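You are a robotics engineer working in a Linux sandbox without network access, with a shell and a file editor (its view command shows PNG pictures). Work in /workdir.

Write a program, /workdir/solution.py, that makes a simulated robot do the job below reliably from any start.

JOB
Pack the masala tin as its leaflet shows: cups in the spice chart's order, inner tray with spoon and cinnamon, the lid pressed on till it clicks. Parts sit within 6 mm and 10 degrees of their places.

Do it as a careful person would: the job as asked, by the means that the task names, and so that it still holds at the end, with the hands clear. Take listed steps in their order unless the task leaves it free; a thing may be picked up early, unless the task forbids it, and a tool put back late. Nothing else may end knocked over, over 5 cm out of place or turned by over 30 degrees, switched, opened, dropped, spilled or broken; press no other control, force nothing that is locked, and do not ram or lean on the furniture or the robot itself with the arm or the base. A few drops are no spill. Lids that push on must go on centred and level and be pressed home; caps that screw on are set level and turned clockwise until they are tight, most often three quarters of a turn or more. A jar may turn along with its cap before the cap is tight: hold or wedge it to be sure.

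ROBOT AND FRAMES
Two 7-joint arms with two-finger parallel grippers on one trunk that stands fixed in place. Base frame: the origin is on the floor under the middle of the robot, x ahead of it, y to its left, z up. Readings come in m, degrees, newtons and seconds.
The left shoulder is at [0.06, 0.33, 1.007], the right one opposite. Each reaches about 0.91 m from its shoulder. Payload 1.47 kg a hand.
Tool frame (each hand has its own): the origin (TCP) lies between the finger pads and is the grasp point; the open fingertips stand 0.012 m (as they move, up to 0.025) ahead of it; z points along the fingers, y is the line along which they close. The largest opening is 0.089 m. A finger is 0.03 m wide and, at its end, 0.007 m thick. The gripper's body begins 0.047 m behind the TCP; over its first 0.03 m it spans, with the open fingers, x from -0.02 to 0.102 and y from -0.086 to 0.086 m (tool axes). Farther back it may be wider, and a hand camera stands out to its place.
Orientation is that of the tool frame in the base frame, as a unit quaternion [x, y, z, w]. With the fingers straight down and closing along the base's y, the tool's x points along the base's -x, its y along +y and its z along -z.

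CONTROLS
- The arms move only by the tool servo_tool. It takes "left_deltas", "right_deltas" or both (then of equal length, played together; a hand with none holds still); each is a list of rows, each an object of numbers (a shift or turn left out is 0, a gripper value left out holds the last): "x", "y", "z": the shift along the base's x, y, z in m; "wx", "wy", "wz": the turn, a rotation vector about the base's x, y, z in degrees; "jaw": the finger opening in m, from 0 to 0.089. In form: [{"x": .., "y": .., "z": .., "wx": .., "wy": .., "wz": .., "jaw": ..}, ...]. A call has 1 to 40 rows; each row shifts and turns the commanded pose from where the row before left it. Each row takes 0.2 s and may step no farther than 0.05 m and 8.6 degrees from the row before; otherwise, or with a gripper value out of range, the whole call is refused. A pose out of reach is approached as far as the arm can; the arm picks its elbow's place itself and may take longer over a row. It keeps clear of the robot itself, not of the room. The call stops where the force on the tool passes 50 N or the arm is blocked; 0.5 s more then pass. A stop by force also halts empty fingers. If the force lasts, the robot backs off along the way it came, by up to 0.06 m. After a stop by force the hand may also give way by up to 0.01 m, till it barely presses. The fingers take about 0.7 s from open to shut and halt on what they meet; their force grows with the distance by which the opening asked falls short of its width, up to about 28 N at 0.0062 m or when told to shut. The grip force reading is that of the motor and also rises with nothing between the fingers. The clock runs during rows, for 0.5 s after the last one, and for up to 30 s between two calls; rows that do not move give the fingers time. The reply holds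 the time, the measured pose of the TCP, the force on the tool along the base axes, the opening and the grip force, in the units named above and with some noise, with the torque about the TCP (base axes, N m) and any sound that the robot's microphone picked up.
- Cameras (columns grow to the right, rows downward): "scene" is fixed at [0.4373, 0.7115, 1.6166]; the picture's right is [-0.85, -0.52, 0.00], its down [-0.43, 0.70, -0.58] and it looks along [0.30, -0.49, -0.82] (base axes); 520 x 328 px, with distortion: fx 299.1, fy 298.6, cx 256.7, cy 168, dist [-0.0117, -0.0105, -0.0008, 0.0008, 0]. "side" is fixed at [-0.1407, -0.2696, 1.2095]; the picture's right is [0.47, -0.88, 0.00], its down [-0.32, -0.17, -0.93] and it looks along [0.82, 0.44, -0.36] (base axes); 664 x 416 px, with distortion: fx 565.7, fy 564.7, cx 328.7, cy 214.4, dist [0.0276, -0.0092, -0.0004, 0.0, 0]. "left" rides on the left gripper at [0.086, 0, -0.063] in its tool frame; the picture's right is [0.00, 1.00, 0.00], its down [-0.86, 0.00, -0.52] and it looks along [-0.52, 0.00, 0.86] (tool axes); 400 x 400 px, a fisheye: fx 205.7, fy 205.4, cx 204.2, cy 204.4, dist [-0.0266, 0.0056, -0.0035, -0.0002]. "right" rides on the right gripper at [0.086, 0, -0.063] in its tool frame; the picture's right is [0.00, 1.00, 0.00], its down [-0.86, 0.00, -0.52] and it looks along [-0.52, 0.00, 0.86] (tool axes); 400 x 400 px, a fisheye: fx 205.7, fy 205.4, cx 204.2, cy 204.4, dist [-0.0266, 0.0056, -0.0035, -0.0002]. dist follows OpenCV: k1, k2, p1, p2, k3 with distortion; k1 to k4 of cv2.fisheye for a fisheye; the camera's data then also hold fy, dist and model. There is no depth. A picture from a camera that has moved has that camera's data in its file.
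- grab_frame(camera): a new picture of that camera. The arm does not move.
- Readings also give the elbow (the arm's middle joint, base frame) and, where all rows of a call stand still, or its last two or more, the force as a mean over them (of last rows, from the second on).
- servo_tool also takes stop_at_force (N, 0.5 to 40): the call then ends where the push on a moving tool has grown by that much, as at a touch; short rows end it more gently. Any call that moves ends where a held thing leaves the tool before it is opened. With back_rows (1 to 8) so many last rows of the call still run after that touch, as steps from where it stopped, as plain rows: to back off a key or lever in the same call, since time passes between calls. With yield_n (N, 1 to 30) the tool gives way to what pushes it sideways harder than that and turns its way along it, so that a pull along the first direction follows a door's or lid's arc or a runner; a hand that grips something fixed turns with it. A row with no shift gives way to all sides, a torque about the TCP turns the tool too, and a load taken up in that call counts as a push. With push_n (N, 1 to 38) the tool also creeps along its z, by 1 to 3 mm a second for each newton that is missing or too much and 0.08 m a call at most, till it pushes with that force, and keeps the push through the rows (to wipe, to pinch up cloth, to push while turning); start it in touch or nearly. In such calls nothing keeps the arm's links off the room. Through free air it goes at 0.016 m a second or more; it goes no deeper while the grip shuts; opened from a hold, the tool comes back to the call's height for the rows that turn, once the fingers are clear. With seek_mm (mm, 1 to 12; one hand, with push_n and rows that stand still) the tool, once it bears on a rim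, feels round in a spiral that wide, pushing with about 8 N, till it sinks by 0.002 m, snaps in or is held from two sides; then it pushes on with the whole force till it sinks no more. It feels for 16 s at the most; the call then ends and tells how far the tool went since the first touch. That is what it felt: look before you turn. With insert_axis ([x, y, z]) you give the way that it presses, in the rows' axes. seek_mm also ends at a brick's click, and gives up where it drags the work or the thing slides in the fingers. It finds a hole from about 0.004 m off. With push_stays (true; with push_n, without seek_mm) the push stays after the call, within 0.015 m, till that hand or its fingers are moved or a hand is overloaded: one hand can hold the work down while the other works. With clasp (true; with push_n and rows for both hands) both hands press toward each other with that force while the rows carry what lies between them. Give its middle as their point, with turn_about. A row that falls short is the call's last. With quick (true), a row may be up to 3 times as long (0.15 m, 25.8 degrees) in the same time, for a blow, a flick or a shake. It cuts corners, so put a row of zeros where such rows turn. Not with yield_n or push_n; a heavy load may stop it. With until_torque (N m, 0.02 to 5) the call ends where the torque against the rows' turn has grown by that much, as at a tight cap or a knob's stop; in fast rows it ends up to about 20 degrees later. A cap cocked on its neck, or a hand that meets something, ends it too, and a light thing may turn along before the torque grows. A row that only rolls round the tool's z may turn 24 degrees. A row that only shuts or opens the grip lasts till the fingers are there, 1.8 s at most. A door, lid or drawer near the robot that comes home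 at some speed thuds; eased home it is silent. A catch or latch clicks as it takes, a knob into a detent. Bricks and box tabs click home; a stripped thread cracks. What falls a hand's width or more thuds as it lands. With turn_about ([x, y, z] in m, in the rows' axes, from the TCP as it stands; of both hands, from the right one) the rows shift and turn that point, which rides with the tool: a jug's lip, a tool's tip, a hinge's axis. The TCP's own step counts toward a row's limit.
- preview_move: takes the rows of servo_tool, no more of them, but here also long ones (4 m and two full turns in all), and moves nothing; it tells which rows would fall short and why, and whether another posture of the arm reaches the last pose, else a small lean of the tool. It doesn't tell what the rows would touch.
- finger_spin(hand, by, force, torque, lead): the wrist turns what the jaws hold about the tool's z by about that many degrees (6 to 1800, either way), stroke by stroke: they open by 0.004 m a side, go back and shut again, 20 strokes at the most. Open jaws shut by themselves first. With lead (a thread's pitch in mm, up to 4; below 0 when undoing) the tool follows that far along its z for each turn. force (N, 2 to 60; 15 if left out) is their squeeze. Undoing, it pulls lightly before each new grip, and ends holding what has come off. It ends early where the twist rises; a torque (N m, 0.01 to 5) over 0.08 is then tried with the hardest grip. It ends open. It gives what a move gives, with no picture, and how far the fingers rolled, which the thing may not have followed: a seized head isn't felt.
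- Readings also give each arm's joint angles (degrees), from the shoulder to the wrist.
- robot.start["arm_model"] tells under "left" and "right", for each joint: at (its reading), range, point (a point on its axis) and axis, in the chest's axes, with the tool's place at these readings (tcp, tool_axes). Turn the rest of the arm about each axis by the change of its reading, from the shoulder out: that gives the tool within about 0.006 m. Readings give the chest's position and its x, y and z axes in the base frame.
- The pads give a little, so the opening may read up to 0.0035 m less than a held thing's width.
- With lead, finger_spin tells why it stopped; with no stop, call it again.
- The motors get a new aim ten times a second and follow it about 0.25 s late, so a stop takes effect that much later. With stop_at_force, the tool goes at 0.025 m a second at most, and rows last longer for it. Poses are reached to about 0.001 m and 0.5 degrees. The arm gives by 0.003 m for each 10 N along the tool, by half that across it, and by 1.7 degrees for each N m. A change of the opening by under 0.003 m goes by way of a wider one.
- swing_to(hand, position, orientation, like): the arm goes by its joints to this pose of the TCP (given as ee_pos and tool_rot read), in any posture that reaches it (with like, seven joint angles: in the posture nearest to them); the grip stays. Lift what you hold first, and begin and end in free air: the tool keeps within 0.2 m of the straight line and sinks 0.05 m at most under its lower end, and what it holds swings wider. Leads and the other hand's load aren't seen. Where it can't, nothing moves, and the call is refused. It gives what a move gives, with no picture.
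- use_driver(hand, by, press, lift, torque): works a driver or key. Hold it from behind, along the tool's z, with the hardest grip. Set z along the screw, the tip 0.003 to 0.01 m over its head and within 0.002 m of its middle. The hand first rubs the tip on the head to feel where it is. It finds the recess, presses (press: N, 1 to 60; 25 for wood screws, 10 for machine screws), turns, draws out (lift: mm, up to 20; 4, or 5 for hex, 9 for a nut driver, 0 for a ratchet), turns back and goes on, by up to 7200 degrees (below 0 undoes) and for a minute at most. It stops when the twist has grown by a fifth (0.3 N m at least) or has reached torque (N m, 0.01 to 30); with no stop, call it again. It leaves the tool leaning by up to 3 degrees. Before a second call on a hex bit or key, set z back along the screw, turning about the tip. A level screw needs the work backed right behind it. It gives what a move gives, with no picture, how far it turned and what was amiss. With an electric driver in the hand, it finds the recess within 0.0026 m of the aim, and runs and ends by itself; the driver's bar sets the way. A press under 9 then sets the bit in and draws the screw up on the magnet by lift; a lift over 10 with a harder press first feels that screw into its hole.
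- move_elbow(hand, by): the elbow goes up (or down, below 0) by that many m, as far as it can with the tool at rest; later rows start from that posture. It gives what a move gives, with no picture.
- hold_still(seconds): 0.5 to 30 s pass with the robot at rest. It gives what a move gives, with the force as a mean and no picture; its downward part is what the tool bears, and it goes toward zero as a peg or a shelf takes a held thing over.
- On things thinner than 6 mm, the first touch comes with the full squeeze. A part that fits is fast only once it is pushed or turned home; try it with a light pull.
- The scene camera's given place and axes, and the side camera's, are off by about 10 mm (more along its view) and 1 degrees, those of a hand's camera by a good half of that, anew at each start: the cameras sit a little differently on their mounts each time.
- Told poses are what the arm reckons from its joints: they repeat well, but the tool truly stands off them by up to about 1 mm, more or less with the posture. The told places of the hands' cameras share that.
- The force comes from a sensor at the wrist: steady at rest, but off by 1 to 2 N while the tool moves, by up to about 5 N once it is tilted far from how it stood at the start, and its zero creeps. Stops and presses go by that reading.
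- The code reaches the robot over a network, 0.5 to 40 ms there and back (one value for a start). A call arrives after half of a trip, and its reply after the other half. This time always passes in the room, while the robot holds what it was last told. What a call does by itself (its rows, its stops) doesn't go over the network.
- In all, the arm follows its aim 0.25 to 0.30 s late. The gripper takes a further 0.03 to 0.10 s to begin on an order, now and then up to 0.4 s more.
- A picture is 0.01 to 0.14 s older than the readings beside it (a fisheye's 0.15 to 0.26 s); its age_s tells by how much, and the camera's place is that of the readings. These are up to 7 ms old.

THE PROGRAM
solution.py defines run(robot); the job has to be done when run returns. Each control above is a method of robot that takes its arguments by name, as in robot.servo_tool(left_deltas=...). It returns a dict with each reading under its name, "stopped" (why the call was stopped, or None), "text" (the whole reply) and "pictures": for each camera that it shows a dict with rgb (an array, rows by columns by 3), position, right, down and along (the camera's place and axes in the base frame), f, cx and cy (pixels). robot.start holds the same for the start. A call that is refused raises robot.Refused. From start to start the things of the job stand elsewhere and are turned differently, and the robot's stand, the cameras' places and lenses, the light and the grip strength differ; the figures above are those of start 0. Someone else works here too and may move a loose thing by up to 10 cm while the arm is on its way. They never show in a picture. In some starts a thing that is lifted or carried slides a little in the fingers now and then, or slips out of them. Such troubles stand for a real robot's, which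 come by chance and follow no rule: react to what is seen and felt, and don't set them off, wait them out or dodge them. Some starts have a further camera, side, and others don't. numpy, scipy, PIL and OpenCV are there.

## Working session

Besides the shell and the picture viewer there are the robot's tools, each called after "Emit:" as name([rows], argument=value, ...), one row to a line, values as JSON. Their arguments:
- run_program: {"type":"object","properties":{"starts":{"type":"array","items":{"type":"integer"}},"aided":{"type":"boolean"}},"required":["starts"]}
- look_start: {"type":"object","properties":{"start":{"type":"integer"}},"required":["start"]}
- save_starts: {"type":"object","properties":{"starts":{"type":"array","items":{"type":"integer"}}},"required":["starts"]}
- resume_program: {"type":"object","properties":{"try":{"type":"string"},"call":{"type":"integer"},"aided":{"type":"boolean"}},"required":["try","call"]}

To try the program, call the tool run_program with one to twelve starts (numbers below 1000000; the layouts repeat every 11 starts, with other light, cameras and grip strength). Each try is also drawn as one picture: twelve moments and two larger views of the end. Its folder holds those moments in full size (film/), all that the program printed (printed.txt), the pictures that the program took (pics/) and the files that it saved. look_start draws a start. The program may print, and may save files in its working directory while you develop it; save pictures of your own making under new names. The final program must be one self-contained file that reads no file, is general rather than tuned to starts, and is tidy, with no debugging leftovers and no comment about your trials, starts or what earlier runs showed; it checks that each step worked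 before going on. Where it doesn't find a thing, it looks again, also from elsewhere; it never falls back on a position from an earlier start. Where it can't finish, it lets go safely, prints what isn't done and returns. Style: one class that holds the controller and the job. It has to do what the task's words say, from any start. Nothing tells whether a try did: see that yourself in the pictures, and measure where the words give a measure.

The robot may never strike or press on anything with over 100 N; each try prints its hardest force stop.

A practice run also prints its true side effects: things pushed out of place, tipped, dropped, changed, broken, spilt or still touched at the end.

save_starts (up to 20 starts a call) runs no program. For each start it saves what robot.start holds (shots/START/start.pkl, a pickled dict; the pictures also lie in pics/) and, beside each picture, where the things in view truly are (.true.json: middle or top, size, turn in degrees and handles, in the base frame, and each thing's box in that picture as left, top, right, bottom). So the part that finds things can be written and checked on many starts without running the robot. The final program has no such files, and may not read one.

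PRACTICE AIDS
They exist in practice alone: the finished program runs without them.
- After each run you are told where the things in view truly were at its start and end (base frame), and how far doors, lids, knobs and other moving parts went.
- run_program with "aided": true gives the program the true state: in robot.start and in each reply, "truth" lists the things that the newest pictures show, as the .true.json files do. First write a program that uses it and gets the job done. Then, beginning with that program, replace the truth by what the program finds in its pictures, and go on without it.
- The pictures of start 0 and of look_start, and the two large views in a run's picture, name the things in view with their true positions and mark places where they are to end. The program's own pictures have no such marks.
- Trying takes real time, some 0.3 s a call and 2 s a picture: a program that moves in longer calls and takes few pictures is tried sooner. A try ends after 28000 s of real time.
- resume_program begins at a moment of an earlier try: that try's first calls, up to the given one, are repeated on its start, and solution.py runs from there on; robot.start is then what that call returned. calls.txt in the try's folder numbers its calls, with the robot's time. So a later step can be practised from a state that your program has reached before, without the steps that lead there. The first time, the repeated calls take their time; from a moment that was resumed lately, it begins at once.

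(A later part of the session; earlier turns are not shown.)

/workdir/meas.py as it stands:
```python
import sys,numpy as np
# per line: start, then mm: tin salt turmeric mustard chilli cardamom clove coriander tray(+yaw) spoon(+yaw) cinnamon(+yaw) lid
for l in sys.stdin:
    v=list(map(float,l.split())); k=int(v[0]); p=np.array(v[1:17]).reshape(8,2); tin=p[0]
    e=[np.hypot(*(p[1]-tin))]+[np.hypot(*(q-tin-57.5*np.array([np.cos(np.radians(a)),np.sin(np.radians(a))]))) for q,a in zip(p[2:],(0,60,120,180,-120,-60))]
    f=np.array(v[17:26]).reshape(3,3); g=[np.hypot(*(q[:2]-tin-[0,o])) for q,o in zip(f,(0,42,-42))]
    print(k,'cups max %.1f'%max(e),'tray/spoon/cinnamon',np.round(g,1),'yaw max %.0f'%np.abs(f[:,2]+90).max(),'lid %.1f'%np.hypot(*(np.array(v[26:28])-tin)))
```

```bash
cd /workdir && grep -c slipped runs/*/printed.txt | grep -v ':0' | tr '\n' ' '; echo; grep -h slipped runs/*/printed.txt | sort | uniq -c; grep -B2 -A3 "slipped" runs/*/log.txt | cut -c1-230 | head -120
```

```text
runs/008_start2/printed.txt:1 runs/009_start1/printed.txt:1 runs/009_start3/printed.txt:1 runs/009_start4/printed.txt:1 runs/009_start7/printed.txt:4 runs/014_start10/printed.txt:2 runs/014_start3/printed.txt:1 runs/018_start10/printed.txt:4 runs/018_start28/printed.txt:2 runs/018_start29/printed.txt:2 runs/019_start10/printed.txt:4 runs/020_start36/printed.txt:2 runs/020_start42/printed.txt:3 runs/021_start21/printed.txt:3 runs/021_start23/printed.txt:6 runs/021_start24/printed.txt:4 runs/021_start26/printed.txt:2 runs/021_start31/printed.txt:1 runs/022_start54/printed.txt:2 runs/023_start57/printed.txt:2 runs/023_start65/printed.txt:2 runs/024_start62/printed.txt:2 runs/026_start1066/printed.txt:2 runs/026_start12076/printed.txt:1 runs/026_start6571/printed.txt:1 runs/026_start7672/printed.txt:1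 runs/034_start66/printed.txt:2 
      5 Taking it up anew: the cardamom slipped out of the fingers.
      5 Taking it up anew: the chilli slipped out of the fingers.
      4 Taking it up anew: the cinnamon slipped out of the fingers.
      9 Taking it up anew: the clove slipped out of the fingers.
      6 Taking it up anew: the coriander slipped out of the fingers.
      8 Taking it up anew: the mustard slipped out of the fingers.
      3 Taking it up anew: the salt slipped out of the fingers.
      7 Taking it up anew: the spoon slipped out of the fingers.
      5 Taking it up anew: the tray slipped out of the fingers.
      7 Taking it up anew: the turmeric slipped out of the fingers.
runs/008_start2/log.txt-[98 t189] CHECK salt #24  s0.77 [-0.5  0.7] yaw 0 true [0. 1.] 0.762 0 7.0 tinerr [-1.5 -0.2]
runs/008_start2/log.txt-[98 t189] PICK coriander left yaw 17 tilt 16 room 26 [0.693, 0.518]
runs/008_start2/log.txt:[105 t204] !! the coriander slipped out of the fingers
runs/008_start2/log.txt-[105 t204] SEARCH coriander
runs/008_start2/log.txt-[107 t205] PICK coriander left yaw 17 tilt 16 room 26 [0.692, 0.519]
runs/008_start2/log.txt-[109 t208]   ~moved coriander [0.692, 0.519, 0.758] -> [0.746, 0.484, 0.758] yaw -85.0 -85.0 tilt 0
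--
runs/009_start1/log.txt-[205 t421] PICK spoon right yaw -12 tilt 0 room 10 [0.731, -0.234]
runs/009_start1/log.txt-[212 t435]   stop row 9 (right hand): the held thing left the tool; the comman /9  [0.7232, -0.2314, 0.8429] [-0.2, -0.3, 0.1] gap 0.0 foot 0.8164
runs/009_start1/log.txt:[213 t439] !! the spoon slipped out of the fingers
runs/009_start1/log.txt-[213 t439] SEARCH spoon
runs/009_start1/log.txt-[215 t441]   ~moved spoon [0.73, -0.234, 0.745] -> [0.727, -0.23, 0.745] yaw -103.0 -102.0 tilt 0
runs/009_start1/log.txt-[215 t441] PICK spoon right yaw -12 tilt 0 room 10 [0.728, -0.229]
--
runs/009_start3/log.txt-[168 t349] PICK cardamom left yaw 20 tilt 0 room 94 [0.575, 0.52]
runs/009_start3/log.txt-[174 t360]   stop row 9 (left hand): the held thing left the tool; the command /9  [0.5752, 0.5196, 0.8631] [0.0, -0.5, -0.3] gap 0.0 foot 0.8156
runs/009_start3/log.txt:[175 t365] !! the cardamom slipped out of the fingers
runs/009_start3/log.txt-[175 t365] SEARCH cardamom
runs/009_start3/log.txt-[178 t367]   ~moved cardamom [0.576, 0.519, 0.758] -> [0.594, 0.491, 0.758] yaw -90.0 -92.0 tilt 0
runs/009_start3/log.txt-[178 t367] PICK cardamom left yaw 17 tilt 0 room 67 [0.594, 0.491]
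--
runs/009_start4/log.txt-[58 t132] PICK turmeric left yaw 7 tilt 4 room 33 [0.577, 0.39]
runs/009_start4/log.txt-[64 t142]   stop row 9 (left hand): the held thing left the tool; the command /9  [0.5748, 0.3891, 0.8628] [0.3, -0.7, -0.1] gap 0.0 foot 0.8154
runs/009_start4/log.txt:[65 t146] !! the turmeric slipped out of the fingers
runs/009_start4/log.txt-[65 t146] SEARCH turmeric
runs/009_start4/log.txt-[67 t147]   ~moved turmeric [0.577, 0.39, 0.758] -> [0.577, 0.37, 0.758] yaw -91.0 -94.0 tilt 0
runs/009_start4/log.txt-[67 t147] PICK turmeric left yaw 4 tilt 4 room 39 [0.577, 0.37]
--
runs/009_start7/log.txt-[98 t198] PICK coriander left yaw 21 tilt 16 room 76 [0.708, 0.58]
runs/009_start7/log.txt-[104 t209]   stop row 8 (left hand): the held thing left the tool; the command /9  [0.7012, 0.5763, 0.8461] [-0.7, 0.3, -0.6] gap 0.0 foot 0.7994
runs/009_start7/log.txt:[105 t213] !! the coriander slipped out of the fingers
runs/009_start7/log.txt-[105 t213] SEARCH coriander
runs/009_start7/log.txt-[107 t215]   ~moved coriander [0.707, 0.58, 0.758] -> [0.708, 0.588, 0.758] yaw -124.0 -115.0 tilt 0
runs/009_start7/log.txt-[107 t215] PICK coriander left yaw 22 tilt 16 room 82 [0.708, 0.588]
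--
runs/009_start7/log.txt-[125 t247] PICK clove left yaw -39 tilt 10 room 28 [0.636, -0.138]
runs/009_start7/log.txt-[131 t258]   stop row 8 (left hand): the held thing left the tool; the command /9  [0.6329, -0.1361, 0.8519] [-0.4, 0.0, -0.1] gap 0.0 foot 0.8047
runs/009_start7/log.txt:[132 t262] !! the clove slipped out of the fingers
runs/009_start7/log.txt-[132 t262] SEARCH clove
runs/009_start7/log.txt-[135 t268]   ~moved clove [0.637, -0.138, 0.758] -> [0.631, -0.143, 0.758] yaw -73.0 -74.0 tilt 0
runs/009_start7/log.txt-[135 t268] PICK clove left yaw -40 tilt 10 room 35 [0.631, -0.143]
--
runs/009_start7/log.txt-[186 t365] PICK cinnamon right yaw -9 tilt 4 room 7 [0.771, -0.228]
runs/009_start7/log.txt-[193 t381] PUTDOWN
runs/009_start7/log.txt:[195 t387] !! the cinnamon slipped out of the fingers
runs/009_start7/log.txt-[195 t387] SEARCH cinnamon
runs/009_start7/log.txt-[199 t394]   ~moved cinnamon [0.771, -0.228, 0.746] -> [0.568, -0.05, 0.746] yaw -100.0 -89.0 tilt 0
runs/009_start7/log.txt-[199 t394] PICK cinnamon left yaw 1 tilt 6 room 47 [0.569, -0.05]
--
runs/009_start7/log.txt-[220 t441] PUTDOWN
runs/009_start7/log.txt-[221 t441]   stop row 13 (right hand): the held thing left the tool; the comma /13  [0.555, -0.0411, 0.8422] [-0.7, 0.4, 1.1] gap 0.0 foot 0.8157
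runs/009_start7/log.txt:[222 t445] !! the spoon slipped out of the fingers
runs/009_start7/log.txt-[222 t445] SEARCH spoon
runs/009_start7/log.txt-[227 t454]   ~moved spoon [0.639, -0.234, 0.745] -> [0.588, -0.115, 0.75] yaw -96.0 -175.0 tilt 85
runs/009_start7/log.txt-[227 t454] PICK spoon left yaw -37 tilt 0 room 36 [0.589, -0.116]
--
runs/014_start10/log.txt-[59 t115] PICK mustard left yaw -3 tilt 0 room 22  [0.57, 0.301]
runs/014_start10/log.txt-[65 t124]   stop row 9 (left hand): the held thing left the tool; the command /9  [0.5704, 0.2998, 0.863] [0.0, 0.1, -0.2] gap 0.0 foot 0.8155
runs/014_start10/log.txt:[66 t128] !! the mustard slipped out of the fingers
runs/014_start10/log.txt-[66 t128] SEARCH mustard
runs/014_start10/log.txt-[68 t130] PICK mustard left yaw -3 tilt 0 room 23  [0.57, 0.3]
runs/014_start10/log.txt-[74 t140] PUTDOWN
--
runs/014_start10/log.txt-[119 t227] PICK mustard left yaw -3 tilt 0 room 27  [0.621, 0.299]
runs/014_start10/log.txt-[125 t235]   stop row 9 (left hand): the held thing left the tool; the command /9  [0.6206, 0.2993, 0.8637] [0.1, 0.0, -0.1] gap 0.0 foot 0.8162
runs/014_start10/log.txt:[126 t239] !! the mustard slipped out of the fingers
runs/014_start10/log.txt-[126 t239] SEARCH mustard
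runs/014_start10/log.txt-[128 t240]   ~moved mustard [0.621, 0.299, 0.758] -> [0.61, 0.255, 0.758] yaw -58.0 -53.0 tilt 0
runs/014_start10/log.txt-[128 t240] PICK mustard left yaw -8 tilt 0 room 32  [0.61, 0.256]
--
runs/014_start3/log.txt-[113 t217] PICK clove right yaw 6 tilt 0 room 51  [0.612, -0.267]
runs/014_start3/log.txt-[120 t228]   stop row 9 (right hand): the held thing left the tool; the comman /9  [0.6123, -0.269, 0.8629] [0.5, 0.1, -0.4] gap 0.0 foot 0.8154
runs/014_start3/log.txt:[121 t233] !! the clove slipped out of the fingers
runs/014_start3/log.txt-[121 t233] SEARCH clove
runs/014_start3/log.txt-[123 t235]   ~moved clove [0.614, -0.267, 0.758] -> [0.621, -0.252, 0.758] yaw -58.0 -87.0 tilt 0
runs/014_start3/log.txt-[123 t235] PICK clove right yaw 8 tilt 0 room 41  [0.621, -0.252]
--
runs/018_start10/log.txt-[124 t264]   ~moved clove [0.548, -0.218, 0.758] -> [0.621, 0.001, 0.758] yaw -87.0 -70.0 tilt 0
runs/018_start10/log.txt-[128 t270]   stop row 8 (left hand): the held thing left the tool; the command /9  [0.6207, 0.0013, 0.8573] [0.2, 0.1, 0.9] gap 0.0 foot 0.8098
runs/018_start10/log.txt:[129 t274] !! the clove slipped out of the fingers
runs/018_start10/log.txt-[129 t274] SEARCH clove
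runs/018_start10/log.txt-[131 t276]   ~moved clove [0.621, 0.001, 0.758] -> [0.611, -0.017, 0.758] yaw -70.0 -67.0 tilt 0
runs/018_start10/log.txt-[131 t276] PICK clove left yaw -32 tilt 0 room 46  [0.611, -0.017]
runs/018_start10/log.txt-[138 t286]   stop row 9 (left hand): the held thing left the tool; the command /9  [0.6104, -0.016, 0.8637] [0.3, 0.1, -0.2] gap 0.0 foot 0.8162
runs/018_start10/log.txt:[139 t290] !! the clove slipped out of the fingers
runs/018_start10/log.txt-[139 t290] SEARCH clove
runs/018_start10/log.txt-[141 t292]   ~moved clove [0.611, -0.017, 0.758] -> [0.593, -0.045, 0.758] yaw -67.0 -64.0 tilt 0
runs/018_start10/log.txt-[141 t292] PICK clove left yaw -35 tilt 0 room 55  [0.593, -0.045]
--
runs/018_start10/log.txt-[173 t354] PICK tray left yaw 9 tilt 0 room 74  [0.753, 0.388]
runs/018_start10/log.txt-[181 t368]   stop row 9 (left hand): the held thing left the tool; the command /9  [0.7516, 0.3876, 0.841] [0.2, 0.2, -0.2] gap 0.0 foot 0.8104
runs/018_start10/log.txt:[182 t372] !! the tray slipped out of the fingers
runs/018_start10/log.txt-[182 t372] SEARCH tray
runs/018_start10/log.txt-[184 t373] PICK tray left yaw 10 tilt 0 room 74  [0.75, 0.388]
runs/018_start10/log.txt-[192 t386]   stop row 8 (left hand): the held thing left the tool; the command /9  [0.7491, 0.3873, 0.8278] [-0.2, 0.3, -1.1] gap 0.0 foot 0.7972
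runs/018_start10/log.txt:[193 t389] !! the tray slipped out of the fingers
runs/018_start10/log.txt-[193 t389] SEARCH tray
runs/018_start10/log.txt-[196 t392] PICK tray left yaw 10 tilt 0 room 72  [0.751, 0.386]
runs/018_start10/log.txt-[207 t411]   hold tray #41 applied [ 0.5  0.  -0.4] true [ 2.  -1.  -1.2] 0 gap 0.0176
--
runs/018_start28/log.txt-[24 t68] PICK chilli left yaw -36 tilt 0 room 24  [0.573, -0.039]
runs/018_start28/log.txt-[31 t80]   stop row 13 (left hand): the held thing left the tool; the comman /13  [0.6074, 0.1593, 0.8638] [0.3, 0.3, -0.5] gap 0.0 foot 0.8163
runs/018_start28/log.txt:[32 t85] !! the chilli slipped out of the fingers
runs/018_start28/log.txt-[32 t85] SEARCH chilli
runs/018_start28/log.txt-[34 t87]   ~moved chilli [0.573, -0.04, 0.758] -> [0.579, 0.09, 0.758] yaw -81.0 -55.0 tilt 0
runs/018_start28/log.txt-[34 t87] PICK chilli left yaw 5 tilt 0 room 8  [0.579, 0.09]
--
runs/018_start28/log.txt-[138 t292]   ~moved clove [0.581, -0.249, 0.758] -> [0.602, -0.021, 0.758] yaw -61.0 -42.0 tilt 0
runs/018_start28/log.txt-[142 t298]   stop row 9 (left hand): the held thing left the tool; the command /9  [0.6011, -0.0198, 0.8638] [0.4, 0.3, 0.2] gap 0.0 foot 0.8163
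runs/018_start28/log.txt:[143 t303] !! the clove slipped out of the fingers
runs/018_start28/log.txt-[143 t303] SEARCH clove
runs/018_start28/log.txt-[145 t304]   ~moved clove [0.602, -0.021, 0.758] -> [0.599, -0.029, 0.758] yaw -42.0 -30.0 tilt 0
runs/018_start28/log.txt-[145 t304] PICK clove left yaw -34 tilt 0 room 17  [0.598, -0.03]
--
runs/018_start29/log.txt-[108 t230] PICK clove left yaw -39 tilt 10 room 28  [0.637, -0.139]
runs/018_start29/log.txt-[115 t242]   stop row 8 (left hand): the held thing left the tool; the command /17  [0.6516, -0.008, 0.8625] [-0.2, 0.1, 0.4] gap 0.0 foot 0.8153
runs/018_start29/log.txt:[116 t246] !! the clove slipped out of the fingers
runs/018_start29/log.txt-[116 t246] SEARCH clove
runs/018_start29/log.txt-[118 t248]   ~moved clove [0.637, -0.138, 0.758] -> [0.651, -0.229, 0.758] yaw -73.0 75.0 tilt 0
runs/018_start29/log.txt-[118 t248]   ~moved spoon [0.639, -0.234, 0.745] -> [0.63, -0.282, 0.745] yaw -96.0 -62.0 tilt 0
```

Emit:
run_program(starts=[77,78,79,80,81,82,83,84,85,86,87,88], aided=false)

```text
start 77: the program ran to its end; ended at 529 s after 252 calls; force stops 0; side effects: none; picture: runs/038_start77/film.png
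truly, at the start (base frame, m): masala tin middle [0.706, 0.155, 0.771], turned -97.0 degrees; salt cup middle [0.578, -0.148, 0.758], turned -80.0 degrees; turmeric cup middle [0.582, 0.409, 0.758], turned -75.0 degrees; mustard seed cup middle [0.595, 0.323, 0.758], turned -72.0 degrees; chilli powder cup middle [0.613, -0.006, 0.758], turned -87.0 degrees; cardamom cup middle [0.558, 0.54, 0.758], turned -63.0 degrees; clove cup middle [0.573, -0.233, 0.758], turned -73.0 degrees; coriander seed cup middle [0.735, 0.549, 0.758], turned -84.0 degrees; inner tray middle [0.758, 0.388, 0.749], turned -97.0 degrees; spice spoon middle [0.73, -0.221, 0.745], turned -116.0 degrees; cinnamon stick middle [0.598, -0.315, 0.746], turned -114.0 degrees; masala tin lid middle [0.772, -0.073, 0.759], turned -91.0 degrees
truly, at the end (base frame, m): masala tin middle [0.707, 0.154, 0.771], turned -97.0 degrees; salt cup middle [0.706, 0.154, 0.762], turned -51.0 degrees; turmeric cup middle [0.764, 0.154, 0.762], turned -81.0 degrees; mustard seed cup middle [0.735, 0.205, 0.762], turned -13.0 degrees; chilli powder cup middle [0.677, 0.204, 0.762], turned -115.0 degrees; cardamom cup middle [0.648, 0.154, 0.762], turned -85.0 degrees; clove cup middle [0.677, 0.103, 0.762], turned 38.0 degrees; coriander seed cup middle [0.736, 0.104, 0.762], turned -166.0 degrees; inner tray middle [0.708, 0.154, 0.789], turned -89.0 degrees; spice spoon middle [0.708, 0.195, 0.788], turned -89.0 degrees; cinnamon stick middle [0.708, 0.111, 0.789], turned -89.0 degrees; masala tin lid middle [0.707, 0.154, 0.81], turned -76.0 degrees
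Taking it up anew: the fingers missed the salt.
The tin is packed and its lid has clicked.

start 78: the program ran to its end; ended at 554 s after 264 calls; force stops 0; side effects: none; picture: runs/038_start78/film.png
truly, at the start (base frame, m): masala tin middle [0.702, 0.151, 0.771], turned -83.0 degrees; salt cup middle [0.583, -0.11, 0.758], turned -105.0 degrees; turmeric cup middle [0.611, 0.403, 0.758], turned -102.0 degrees; mustard seed cup middle [0.561, 0.317, 0.758], turned -100.0 degrees; chilli powder cup middle [0.601, -0.008, 0.758], turned -105.0 degrees; cardamom cup middle [0.602, 0.515, 0.758], turned -78.0 degrees; clove cup middle [0.564, -0.241, 0.758], turned -98.0 degrees; coriander seed cup middle [0.758, 0.531, 0.758], turned -107.0 degrees; inner tray middle [0.789, 0.376, 0.749], turned -79.0 degrees; spice spoon middle [0.73, -0.234, 0.745], turned -103.0 degrees; cinnamon stick middle [0.75, -0.306, 0.746], turned -105.0 degrees; masala tin lid middle [0.777, -0.083, 0.759], turned -94.0 degrees
truly, at the end (base frame, m): masala tin middle [0.703, 0.151, 0.771], turned -83.0 degrees; salt cup middle [0.705, 0.151, 0.762], turned -90.0 degrees; turmeric cup middle [0.761, 0.15, 0.762], turned -106.0 degrees; mustard seed cup middle [0.733, 0.2, 0.762], turned -43.0 degrees; chilli powder cup middle [0.674, 0.201, 0.762], turned -132.0 degrees; cardamom cup middle [0.644, 0.151, 0.762], turned -101.0 degrees; clove cup middle [0.674, 0.102, 0.762], turned 16.0 degrees; coriander seed cup middle [0.731, 0.1, 0.762], turned 179.0 degrees; inner tray middle [0.703, 0.152, 0.789], turned -91.0 degrees; spice spoon middle [0.703, 0.194, 0.788], turned -91.0 degrees; cinnamon stick middle [0.702, 0.111, 0.789], turned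 -90.0 degrees; masala tin lid middle [0.703, 0.151, 0.81], turned -76.0 degrees
Taking it up anew: the salt slipped out of the fingers.
Taking it up anew: the lid slipped out of the fingers.
The tin is packed and its lid has clicked.

start 79: the program ran to its end; ended at 535 s after 250 calls; force stops 0; side effects: none; picture: runs/038_start79/film.png
truly, at the start (base frame, m): masala tin middle [0.754, 0.168, 0.771], turned -89.0 degrees; salt cup middle [0.65, -0.11, 0.758], turned -111.0 degrees; turmeric cup middle [0.581, 0.428, 0.758], turned -73.0 degrees; mustard seed cup middle [0.55, 0.339, 0.758], turned -79.0 degrees; chilli powder cup middle [0.598, 0.06, 0.758], turned -59.0 degrees; cardamom cup middle [0.602, 0.552, 0.758], turned -114.0 degrees; clove cup middle [0.565, -0.202, 0.758], turned -98.0 degrees; coriander seed cup middle [0.693, 0.519, 0.758], turned -80.0 degrees; inner tray middle [0.743, 0.362, 0.749], turned -90.0 degrees; spice spoon middle [0.655, -0.221, 0.745], turned -120.0 degrees; cinnamon stick middle [0.629, -0.303, 0.746], turned -83.0 degrees; masala tin lid middle [0.802, -0.074, 0.759], turned -86.0 degrees
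truly, at the end (base frame, m): masala tin middle [0.755, 0.168, 0.771], turned -89.0 degrees; salt cup middle [0.755, 0.166, 0.762], turned -83.0 degrees; turmeric cup middle [0.812, 0.168, 0.762], turned -83.0 degrees; mustard seed cup middle [0.783, 0.218, 0.762], turned -21.0 degrees; chilli powder cup middle [0.727, 0.217, 0.762], turned -94.0 degrees; cardamom cup middle [0.697, 0.168, 0.762], turned -139.0 degrees; clove cup middle [0.725, 0.118, 0.762], turned -5.0 degrees; coriander seed cup middle [0.782, 0.117, 0.762], turned -159.0 degrees; inner tray middle [0.756, 0.168, 0.789], turned -90.0 degrees; spice spoon middle [0.757, 0.209, 0.788], turned -90.0 degrees; cinnamon stick middle [0.756, 0.127, 0.789], turned -90.0 degrees; masala tin lid middle [0.755, 0.168, 0.81], turned -56.0 degrees
Taking it up anew: the clove lies otherwise than planned for.
The tin is packed and its lid has clicked.

start 80: the program ran to its end; ended at 547 s after 256 calls; force stops 0; side effects: none; picture: runs/038_start80/film.png
truly, at the start (base frame, m): masala tin middle [0.747, 0.14, 0.771], turned -101.0 degrees; salt cup middle [0.585, -0.143, 0.758], turned -104.0 degrees; turmeric cup middle [0.595, 0.422, 0.758], turned -109.0 degrees; mustard seed cup middle [0.579, 0.222, 0.758], turned -99.0 degrees; chilli powder cup middle [0.614, -0.034, 0.758], turned -91.0 degrees; cardamom cup middle [0.576, 0.519, 0.758], turned -90.0 degrees; clove cup middle [0.614, -0.267, 0.758], turned -58.0 degrees; coriander seed cup middle [0.813, 0.497, 0.758], turned -103.0 degrees; inner tray middle [0.768, 0.353, 0.749], turned -93.0 degrees; spice spoon middle [0.747, -0.223, 0.745], turned -82.0 degrees; cinnamon stick middle [0.723, -0.324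, 0.746], turned -84.0 degrees; masala tin lid middle [0.785, -0.088, 0.759], turned -90.0 degrees
truly, at the end (base frame, m): masala tin middle [0.748, 0.139, 0.771], turned -101.0 degrees; salt cup middle [0.747, 0.14, 0.762], turned -80.0 degrees; turmeric cup middle [0.807, 0.14, 0.762], turned -116.0 degrees; mustard seed cup middle [0.776, 0.191, 0.762], turned -29.0 degrees; chilli powder cup middle [0.72, 0.19, 0.762], turned -119.0 degrees; cardamom cup middle [0.689, 0.14, 0.762], turned -105.0 degrees; clove cup middle [0.72, 0.088, 0.762], turned 61.0 degrees; coriander seed cup middle [0.777, 0.09, 0.762], turned -172.0 degrees; inner tray middle [0.748, 0.14, 0.789], turned -90.0 degrees; spice spoon middle [0.749, 0.181, 0.788], turned -90.0 degrees; cinnamon stick middle [0.748, 0.097, 0.789], turned -89.0 degrees; masala tin lid middle [0.748, 0.139, 0.81], turned -63.0 degrees; masala leaflet middle [0.991, 0.35, 0.873], turned -88.0 degrees
The tin is packed and its lid has clicked.

start 81: the program ran to its end; ended at 502 s after 240 calls; force stops 0; side effects: none; picture: runs/038_start81/film.png
truly, at the start (base frame, m): masala tin middle [0.688, 0.145, 0.771], turned -77.0 degrees; salt cup middle [0.594, -0.14, 0.758], turned -69.0 degrees; turmeric cup middle [0.578, 0.389, 0.758], turned -91.0 degrees; mustard seed cup middle [0.562, 0.306, 0.758], turned -90.0 degrees; chilli powder cup middle [0.574, -0.035, 0.758], turned -77.0 degrees; cardamom cup middle [0.558, 0.501, 0.758], turned -112.0 degrees; clove cup middle [0.599, -0.269, 0.758], turned -68.0 degrees; coriander seed cup middle [0.656, 0.561, 0.758], turned -111.0 degrees; inner tray middle [0.755, 0.377, 0.749], turned -91.0 degrees; spice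 spoon middle [0.73, -0.23, 0.745], turned -92.0 degrees; cinnamon stick middle [0.757, -0.316, 0.746], turned -101.0 degrees; masala tin lid middle [0.761, -0.091, 0.759], turned -88.0 degrees
truly, at the end (base frame, m): masala tin middle [0.69, 0.144, 0.771], turned -77.0 degrees; salt cup middle [0.691, 0.144, 0.762], turned -48.0 degrees; turmeric cup middle [0.748, 0.146, 0.762], turned -101.0 degrees; mustard seed cup middle [0.717, 0.194, 0.762], turned -47.0 degrees; chilli powder cup middle [0.661, 0.193, 0.762], turned -99.0 degrees; cardamom cup middle [0.63, 0.146, 0.762], turned -132.0 degrees; clove cup middle [0.66, 0.095, 0.762], turned 54.0 degrees; coriander seed cup middle [0.718, 0.095, 0.762], turned 166.0 degrees; inner tray middle [0.688, 0.145, 0.789], turned -88.0 degrees; spice spoon middle [0.686, 0.187, 0.788], turned -88.0 degrees; cinnamon stick middle [0.689, 0.104, 0.789], turned -88.0 degrees; masala tin lid middle [0.69, 0.144, 0.81], turned -73.0 degrees
The tin is packed and its lid has clicked.

start 82: the program ran to its end; ended at 549 s after 263 calls; force stops 0; side effects: none; picture: runs/038_start82/film.png
truly, at the start (base frame, m): masala tin middle [0.728, 0.147, 0.771], turned -81.0 degrees; salt cup middle [0.563, -0.144, 0.758], turned -102.0 degrees; turmeric cup middle [0.597, 0.422, 0.758], turned -90.0 degrees; mustard seed cup middle [0.567, 0.228, 0.758], turned -88.0 degrees; chilli powder cup middle [0.593, -0.065, 0.758], turned -89.0 degrees; cardamom cup middle [0.59, 0.556, 0.758], turned -65.0 degrees; clove cup middle [0.577, -0.232, 0.758], turned -89.0 degrees; coriander seed cup middle [0.766, 0.574, 0.758], turned -75.0 degrees; inner tray middle [0.772, 0.376, 0.749],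 turned -80.0 degrees; spice spoon middle [0.741, -0.219, 0.745], turned -93.0 degrees; cinnamon stick middle [0.688, -0.329, 0.746], turned -86.0 degrees; masala tin lid middle [0.747, -0.075, 0.759], turned -83.0 degrees
truly, at the end (base frame, m): masala tin middle [0.728, 0.146, 0.771], turned -81.0 degrees; salt cup middle [0.727, 0.146, 0.762], turned -75.0 degrees; turmeric cup middle [0.786, 0.146, 0.762], turned -105.0 degrees; mustard seed cup middle [0.757, 0.196, 0.762], turned -14.0 degrees; chilli powder cup middle [0.699, 0.196, 0.762], turned -97.0 degrees; cardamom cup middle [0.67, 0.147, 0.762], turned -76.0 degrees; clove cup middle [0.698, 0.097, 0.762], turned -1.0 degrees; coriander seed cup middle [0.758, 0.098, 0.762], turned -156.0 degrees; inner tray middle [0.73, 0.145, 0.789], turned -90.0 degrees; spice spoon middle [0.729, 0.187, 0.788], turned -90.0 degrees; cinnamon stick middle [0.728, 0.103, 0.789], turned -90.0 degrees; masala tin lid middle [0.728, 0.146, 0.81], turned -68.0 degrees
Taking it up anew: the clove slipped out of the fingers.
Taking it up anew: the fingers missed the cardamom.
Taking it up anew: the cardamom slipped out of the fingers.
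The tin is packed and its lid has clicked.

start 83: the program ran to its end; ended at 617 s after 293 calls; force stops 0; side effects: none; picture: runs/038_start83/film.png
truly, at the start (base frame, m): masala tin middle [0.69, 0.134, 0.771], turned -73.0 degrees; salt cup middle [0.594, -0.125, 0.758], turned -105.0 degrees; turmeric cup middle [0.633, 0.415, 0.758], turned -100.0 degrees; mustard seed cup middle [0.555, 0.303, 0.758], turned -79.0 degrees; chilli powder cup middle [0.573, -0.04, 0.758], turned -81.0 degrees; cardamom cup middle [0.586, 0.555, 0.758], turned -64.0 degrees; clove cup middle [0.581, -0.249, 0.758], turned -61.0 degrees; coriander seed cup middle [0.691, 0.578, 0.758], turned -65.0 degrees; inner tray middle [0.774, 0.376, 0.749], turned -95.0 degrees; spice spoon middle [0.727, -0.233, 0.745], turned -102.0 degrees; cinnamon stick middle [0.703, -0.325, 0.746], turned -89.0 degrees; masala tin lid middle [0.775, -0.09, 0.759], turned -90.0 degrees
truly, at the end (base frame, m): masala tin middle [0.773, 0.168, 0.771], turned -72.0 degrees; salt cup middle [0.771, 0.168, 0.762], turned -81.0 degrees; turmeric cup middle [0.829, 0.169, 0.762], turned -115.0 degrees; mustard seed cup middle [0.802, 0.218, 0.762], turned -14.0 degrees; chilli powder cup middle [0.744, 0.218, 0.762], turned -104.0 degrees; cardamom cup middle [0.713, 0.169, 0.762], turned -87.0 degrees; clove cup middle [0.743, 0.118, 0.762], turned 52.0 degrees; coriander seed cup middle [0.801, 0.119, 0.762], turned -145.0 degrees; inner tray middle [0.774, 0.169, 0.789], turned -90.0 degrees; spice spoon middle [0.774, 0.211, 0.788], turned -90.0 degrees; cinnamon stick middle [0.774, 0.127, 0.789], turned -90.0 degrees; masala tin lid middle [0.773, 0.168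, 0.81], turned -70.0 degrees
Taking it up anew: the tin is not where it was.
Taking it up anew: the turmeric slipped out of the fingers.
Taking it up anew: the salt slipped out of the fingers.
Taking it up anew: the lid does not go in.
The tin is packed and its lid has clicked.

start 84: the program ran to its end; ended at 557 s after 261 calls; force stops 0; side effects: none; picture: runs/038_start84/film.png
truly, at the start (base frame, m): masala tin middle [0.748, 0.141, 0.771], turned -82.0 degrees; salt cup middle [0.548, -0.15, 0.758], turned -83.0 degrees; turmeric cup middle [0.563, 0.407, 0.758], turned -107.0 degrees; mustard seed cup middle [0.592, 0.297, 0.758], turned -64.0 degrees; chilli powder cup middle [0.571, 0.069, 0.758], turned -86.0 degrees; cardamom cup middle [0.569, 0.513, 0.758], turned -104.0 degrees; clove cup middle [0.637, -0.138, 0.758], turned -73.0 degrees; coriander seed cup middle [0.707, 0.58, 0.758], turned -124.0 degrees; inner tray middle [0.782, 0.35, 0.749], turned -88.0 degrees; spice spoon middle [0.639, -0.234, 0.745], turned -96.0 degrees; cinnamon stick middle [0.771, -0.228, 0.746], turned -100.0 degrees; masala tin lid middle [0.795, -0.093, 0.759], turned -88.0 degrees
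truly, at the end (base frame, m): masala tin middle [0.747, 0.139, 0.771], turned -82.0 degrees; salt cup middle [0.747, 0.138, 0.762], turned -51.0 degrees; turmeric cup middle [0.805, 0.139, 0.762], turned -112.0 degrees; mustard seed cup middle [0.777, 0.19, 0.762], turned -6.0 degrees; chilli powder cup middle [0.718, 0.189, 0.762], turned -119.0 degrees; cardamom cup middle [0.689, 0.139, 0.762], turned -123.0 degrees; clove cup middle [0.719, 0.088, 0.762], turned 22.0 degrees; coriander seed cup middle [0.774, 0.087, 0.762], turned 157.0 degrees; inner tray middle [0.747, 0.137, 0.789], turned -90.0 degrees; spice spoon middle [0.747, 0.177, 0.788], turned -90.0 degrees; cinnamon stick middle [0.747, 0.093, 0.789], turned -90.0 degrees; masala tin lid middle [0.747, 0.139, 0.81], turned -61.0 degrees
Taking it up anew: the salt lies otherwise than planned for.
The tin is packed and its lid has clicked.

start 85: the program ran to its end; ended at 545 s after 258 calls; force stops 0; side effects: none; picture: runs/038_start85/film.png
truly, at the start (base frame, m): masala tin middle [0.697, 0.125, 0.771], turned -96.0 degrees; salt cup middle [0.551, -0.108, 0.758], turned -96.0 degrees; turmeric cup middle [0.558, 0.412, 0.758], turned -105.0 degrees; mustard seed cup middle [0.598, 0.275, 0.758], turned -60.0 degrees; chilli powder cup middle [0.596, -0.022, 0.758], turned -87.0 degrees; cardamom cup middle [0.585, 0.52, 0.758], turned -89.0 degrees; clove cup middle [0.561, -0.188, 0.758], turned -80.0 degrees; coriander seed cup middle [0.705, 0.552, 0.758], turned -66.0 degrees; inner tray middle [0.78, 0.333, 0.749], turned -91.0 degrees; spice spoon middle [0.831, -0.236, 0.745], turned -54.0 degrees; cinnamon stick middle [0.689, -0.297, 0.746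], turned -123.0 degrees; masala tin lid middle [0.74, -0.088, 0.759], turned -93.0 degrees
truly, at the end (base frame, m): masala tin middle [0.697, 0.123, 0.771], turned -95.0 degrees; salt cup middle [0.694, 0.123, 0.762], turned -73.0 degrees; turmeric cup middle [0.752, 0.124, 0.762], turned -111.0 degrees; mustard seed cup middle [0.724, 0.173, 0.762], turned 6.0 degrees; chilli powder cup middle [0.668, 0.174, 0.762], turned -114.0 degrees; cardamom cup middle [0.638, 0.125, 0.762], turned -108.0 degrees; clove cup middle [0.667, 0.073, 0.762], turned 24.0 degrees; coriander seed cup middle [0.725, 0.074, 0.762], turned -143.0 degrees; inner tray middle [0.696, 0.125, 0.789], turned -90.0 degrees; spice spoon middle [0.695, 0.167, 0.788], turned -90.0 degrees; cinnamon stick middle [0.696, 0.083, 0.789], turned -89.0 degrees; masala tin lid middle [0.697, 0.123, 0.81], turned -79.0 degrees
Taking it up anew: the cardamom does not go in.
The tin is packed and its lid has clicked.

start 86: the program ran to its end; ended at 550 s after 257 calls; force stops 0; side effects: none; picture: runs/038_start86/film.png
truly, at the start (base frame, m): masala tin middle [0.732, 0.152, 0.771], turned -80.0 degrees; salt cup middle [0.592, -0.129, 0.758], turned -96.0 degrees; turmeric cup middle [0.588, 0.424, 0.758], turned -111.0 degrees; mustard seed cup middle [0.578, 0.282, 0.758], turned -96.0 degrees; chilli powder cup middle [0.573, -0.011, 0.758], turned -74.0 degrees; cardamom cup middle [0.579, 0.548, 0.758], turned -123.0 degrees; clove cup middle [0.621, -0.241, 0.758], turned -94.0 degrees; coriander seed cup middle [0.684, 0.52, 0.758], turned -72.0 degrees; inner tray middle [0.733, 0.359, 0.749], turned -90.0 degrees; spice spoon middle [0.753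, -0.228, 0.745], turned -79.0 degrees; cinnamon stick middle [0.721, -0.296, 0.746], turned -85.0 degrees; masala tin lid middle [0.783, -0.084, 0.759], turned -96.0 degrees
truly, at the end (base frame, m): masala tin middle [0.733, 0.152, 0.771], turned -80.0 degrees; salt cup middle [0.732, 0.152, 0.762], turned -70.0 degrees; turmeric cup middle [0.79, 0.152, 0.762], turned -119.0 degrees; mustard seed cup middle [0.759, 0.204, 0.762], turned -30.0 degrees; chilli powder cup middle [0.704, 0.204, 0.762], turned -100.0 degrees; cardamom cup middle [0.675, 0.152, 0.762], turned -142.0 degrees; clove cup middle [0.703, 0.102, 0.762], turned 22.0 degrees; coriander seed cup middle [0.76, 0.103, 0.762], turned -156.0 degrees; inner tray middle [0.733, 0.153, 0.789], turned -89.0 degrees; spice spoon middle [0.733, 0.196, 0.788], turned -89.0 degrees; cinnamon stick middle [0.734, 0.111, 0.789], turned -89.0 degrees; masala tin lid middle [0.733, 0.152, 0.81], turned -68.0 degrees
Taking it up anew: the coriander lies otherwise than planned for.
Taking it up anew: the spoon lies otherwise than planned for.
The tin is packed and its lid has clicked.

start 87: the program ran to its end; ended at 550 s after 263 calls; force stops 0; side effects: none; picture: runs/038_start87/film.png
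truly, at the start (base frame, m): masala tin middle [0.735, 0.16, 0.771], turned -104.0 degrees; salt cup middle [0.558, -0.11, 0.758], turned -99.0 degrees; turmeric cup middle [0.591, 0.4, 0.758], turned -102.0 degrees; mustard seed cup middle [0.57, 0.3, 0.758], turned -84.0 degrees; chilli powder cup middle [0.566, 0.063, 0.758], turned -93.0 degrees; cardamom cup middle [0.573, 0.515, 0.758], turned -94.0 degrees; clove cup middle [0.548, -0.218, 0.758], turned -87.0 degrees; coriander seed cup middle [0.779, 0.538, 0.758], turned -92.0 degrees; inner tray middle [0.754, 0.387, 0.749], turned -81.0 degrees; spice spoon middle [0.725, -0.226, 0.745], turned -60.0 degrees; cinnamon stick middle [0.576, -0.307, 0.746], turned -90.0 degrees; masala tin lid middle [0.77, -0.076, 0.759], turned -88.0 degrees
truly, at the end (base frame, m): masala tin middle [0.736, 0.16, 0.771], turned -104.0 degrees; salt cup middle [0.736, 0.158, 0.762], turned -72.0 degrees; turmeric cup middle [0.793, 0.159, 0.762], turned -106.0 degrees; mustard seed cup middle [0.764, 0.208, 0.762], turned -18.0 degrees; chilli powder cup middle [0.707, 0.21, 0.762], turned -126.0 degrees; cardamom cup middle [0.677, 0.159, 0.762], turned -111.0 degrees; clove cup middle [0.706, 0.109, 0.762], turned 25.0 degrees; coriander seed cup middle [0.763, 0.11, 0.762], turned -170.0 degrees; inner tray middle [0.736, 0.159, 0.789], turned -89.0 degrees; spice spoon middle [0.735, 0.201, 0.788], turned -89.0 degrees; cinnamon stick middle [0.737, 0.117, 0.789], turned -89.0 degrees; masala tin lid middle [0.736, 0.16, 0.81], turned -72.0 degrees
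Taking it up anew: the coriander slipped out of the fingers.
The tin is packed and its lid has clicked.

start 88: the program ran to its end; ended at 567 s after 275 calls; force stops 0; side effects: none; picture: runs/038_start88/film.png
truly, at the start (base frame, m): masala tin middle [0.706, 0.155, 0.771], turned -97.0 degrees; salt cup middle [0.578, -0.148, 0.758], turned -80.0 degrees; turmeric cup middle [0.582, 0.409, 0.758], turned -75.0 degrees; mustard seed cup middle [0.595, 0.323, 0.758], turned -72.0 degrees; chilli powder cup middle [0.613, -0.006, 0.758], turned -87.0 degrees; cardamom cup middle [0.558, 0.54, 0.758], turned -63.0 degrees; clove cup middle [0.573, -0.233, 0.758], turned -73.0 degrees; coriander seed cup middle [0.735, 0.549, 0.758], turned -84.0 degrees; inner tray middle [0.758, 0.388, 0.749], turned -97.0 degrees; spice spoon middle [0.73, -0.221, 0.745], turned -116.0 degrees; cinnamon stick middle [0.598, -0.315, 0.746], turned -114.0 degrees; masala tin lid middle [0.772, -0.073, 0.759], turned -91.0 degrees
truly, at the end (base frame, m): masala tin middle [0.708, 0.154, 0.771], turned -97.0 degrees; salt cup middle [0.706, 0.155, 0.762], turned -49.0 degrees; turmeric cup middle [0.765, 0.155, 0.762], turned -49.0 degrees; mustard seed cup middle [0.735, 0.204, 0.762], turned -13.0 degrees; chilli powder cup middle [0.678, 0.205, 0.762], turned -115.0 degrees; cardamom cup middle [0.649, 0.154, 0.762], turned -81.0 degrees; clove cup middle [0.677, 0.105, 0.762], turned 111.0 degrees; coriander seed cup middle [0.735, 0.105, 0.762], turned -165.0 degrees; inner tray middle [0.708, 0.156, 0.789], turned -89.0 degrees; spice spoon middle [0.709, 0.198, 0.788], turned -88.0 degrees; cinnamon stick middle [0.708, 0.114,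 0.789], turned -89.0 degrees; masala tin lid middle [0.708, 0.154, 0.81], turned -76.0 degrees
Taking it up anew: the turmeric slipped out of the fingers.
Taking it up anew: the clove slipped out of the fingers.
Taking it up anew: the clove slipped out of the fingers.
Taking it up anew: the clove slipped out of the fingers.
Taking it up anew: the fingers missed the cardamom.
The tin is packed and its lid has clicked.
```

```bash
cd /workdir && cp solution.py good_038.py && cp core.py core_v6.py && cp job.py job_v6.py && python meas.py <<'E'
77 707 154 706 154 764 154 735 205 677 204 648 154 677 103 736 104 708 154 -89 708 195 -89 708 111 -89 707 154
78 703 151 705 151 761 150 733 200 674 201 644 151 674 102 731 100 703 152 -91 703 194 -91 702 111 -90 703 151
79 755 168 755 166 812 168 783 218 727 217 697 168 725 118 782 117 756 168 -90 757 209 -90 756 127 -90 755 168
80 748 139 747 140 807 140 776 191 720 190 689 140 720 88 777 90 748 140 -90 749 181 -90 748 97 -89 748 139
81 690 144 691 144 748 146 717 194 661 193 630 146 660 95 718 95 688 145 -88 686 187 -88 689 104 -88 690 144
82 728 146 727 146 786 146 757 196 699 196 670 147 698 97 758 98 730 145 -90 729 187 -90 728 103 -90 728 146
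83 773 168 771 168 829 169 802 218 744 218 713 169 743 118 801 119 774 169 -90 774 211 -90 774 127 -90 773 168
84 747 139 747 138 805 139 777 190 718 189 689 139 719 88 774 87 747 137 -90 747 177 -90 747 93 -90 747 139
85 697 123 694 123 752 124 724 173 668 174 638 125 667 73 725 74 696 125 -90 695 167 -90 696 83 -89 697 123
86 733 152 732 152 790 152 759 204 704 204 675 152 703 102 760 103 733 153 -89 733 196 -89 734 111 -89 733 152
87 736 160 736 158 793 159 764 208 707 210 677 159 706 109 763 110 736 159 -89 735 201 -89 737 117 -89 736 160
88 708 154 706 155 765 155 735 204 678 205 649 154 677 105 735 105 708 156 -89 709 198 -88 708 114 -89 708 154
E
python - <<'E'
from PIL import Image
import glob
W=Image.new('RGB',(4*380,3*240))
for i,k in enumerate(range(77,89)):
    f=sorted(glob.glob(f'runs/038_start{k}/film/11_*.png'))[0]
    W.paste(Image.open(f).convert('RGB').resize((380,240),Image.LANCZOS),(380*(i%4),240*(i//4)))
W.save('v/a.png')
E
cat runs/038_start83/calls.txt | sed -n 20,60p | tr '\n' ';'; ls runs/038_start83/pics/*.png | xargs -n1 basename | tr '\n' ' '
```

```text
77 cups max 1.7 tray/spoon/cinnamon [1.  1.4 1.4] yaw max 1 lid 0.0
78 cups max 2.0 tray/spoon/cinnamon [1.  1.  2.2] yaw max 1 lid 0.0
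79 cups max 2.1 tray/spoon/cinnamon [1.  2.2 1.4] yaw max 0 lid 0.0
80 cups max 2.3 tray/spoon/cinnamon [1. 1. 0.] yaw max 1 lid 0.0
81 cups max 3.2 tray/spoon/cinnamon [2.2 4.1 2.2] yaw max 2 lid 0.0
82 cups max 2.2 tray/spoon/cinnamon [2.2 1.4 1. ] yaw max 0 lid 0.0
83 cups max 2.7 tray/spoon/cinnamon [1.4 1.4 1.4] yaw max 0 lid 0.0
84 cups max 2.8 tray/spoon/cinnamon [2. 4. 4.] yaw max 0 lid 0.0
85 cups max 3.0 tray/spoon/cinnamon [2.2 2.8 2.2] yaw max 1 lid 0.0
86 cups max 3.5 tray/spoon/cinnamon [1.  2.  1.4] yaw max 1 lid 0.0
87 cups max 2.0 tray/spoon/cinnamon [1.  1.4 1.4] yaw max 1 lid 0.0
88 cups max 2.4 tray/spoon/cinnamon [2.  2.2 2. ] yaw max 2 lid 0.0
20 34.7 s servo_tool;21 34.7 s grab_frame;22 66.5 s servo_tool;23 67.7 s swing_to;24 70.3 s servo_tool;25 70.3 s grab_frame;26 73.1 s servo_tool;27 73.1 s grab_frame;28 75.4 s servo_tool;29 78.4 s servo_tool;30 79.7 s servo_tool;31 82.1 s servo_tool;32 85.7 s servo_tool;33 85.7 s grab_frame;34 88.5 s servo_tool;35 88.5 s grab_frame;36 92.2 s servo_tool;37 97.1 s servo_tool;38 100.2 s servo_tool;39 101.8 s servo_tool;40 103.8 s servo_tool;41 103.8 s grab_frame;42 105.6 s servo_tool;43 105.6 s grab_frame;44 108.2 s servo_tool;45 108.2 s grab_frame;46 110.7 s servo_tool;47 113.8 s servo_tool;48 115.4 s servo_tool;49 117.7 s servo_tool;50 121.3 s servo_tool;51 121.3 s grab_frame;52 122.7 s servo_tool;53 124.8 s servo_tool;54 126.2 s servo_tool;55 130.2 s servo_tool;56 131.9 s servo_tool;57 133.5 s servo_tool;58 135.8 s servo_tool;59 135.9 s grab_frame;60 138.5 s servo_tool;000_left.png 000_right.png 000_scene.png 000_side.png 005_left.png 007_left.png 010_left.png 012_left.png 015_left.png 019_right.png 021_right.png 024_right.png 026_right.png 031_left.png 034_left.png 042_left.png 044_left.png 052_left.png 055_left.png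 057_left.png 065_left.png 074_left.png 077_left.png 085_left.png 095_left.png 097_left.png 105_left.png 108_left.png 116_left.png 125_left.png 127_left.png 136_right.png 141_left.png 148_left.png 158_left.png 160_left.png 168_left.png 177_left.png 181_right.png 194_left.png 201_left.png 209_left.png 212_left.png 219_left.png 228_left.png 230_left.png 237_left.png 243_left.png 246_right.png 259_left.png 266_left.png 273_left.png 276_right.png 288_left.png 295_left.png 301_left.png 303_left.png 309_left.png 319_left.png 321_left.png 328_left.png 
```

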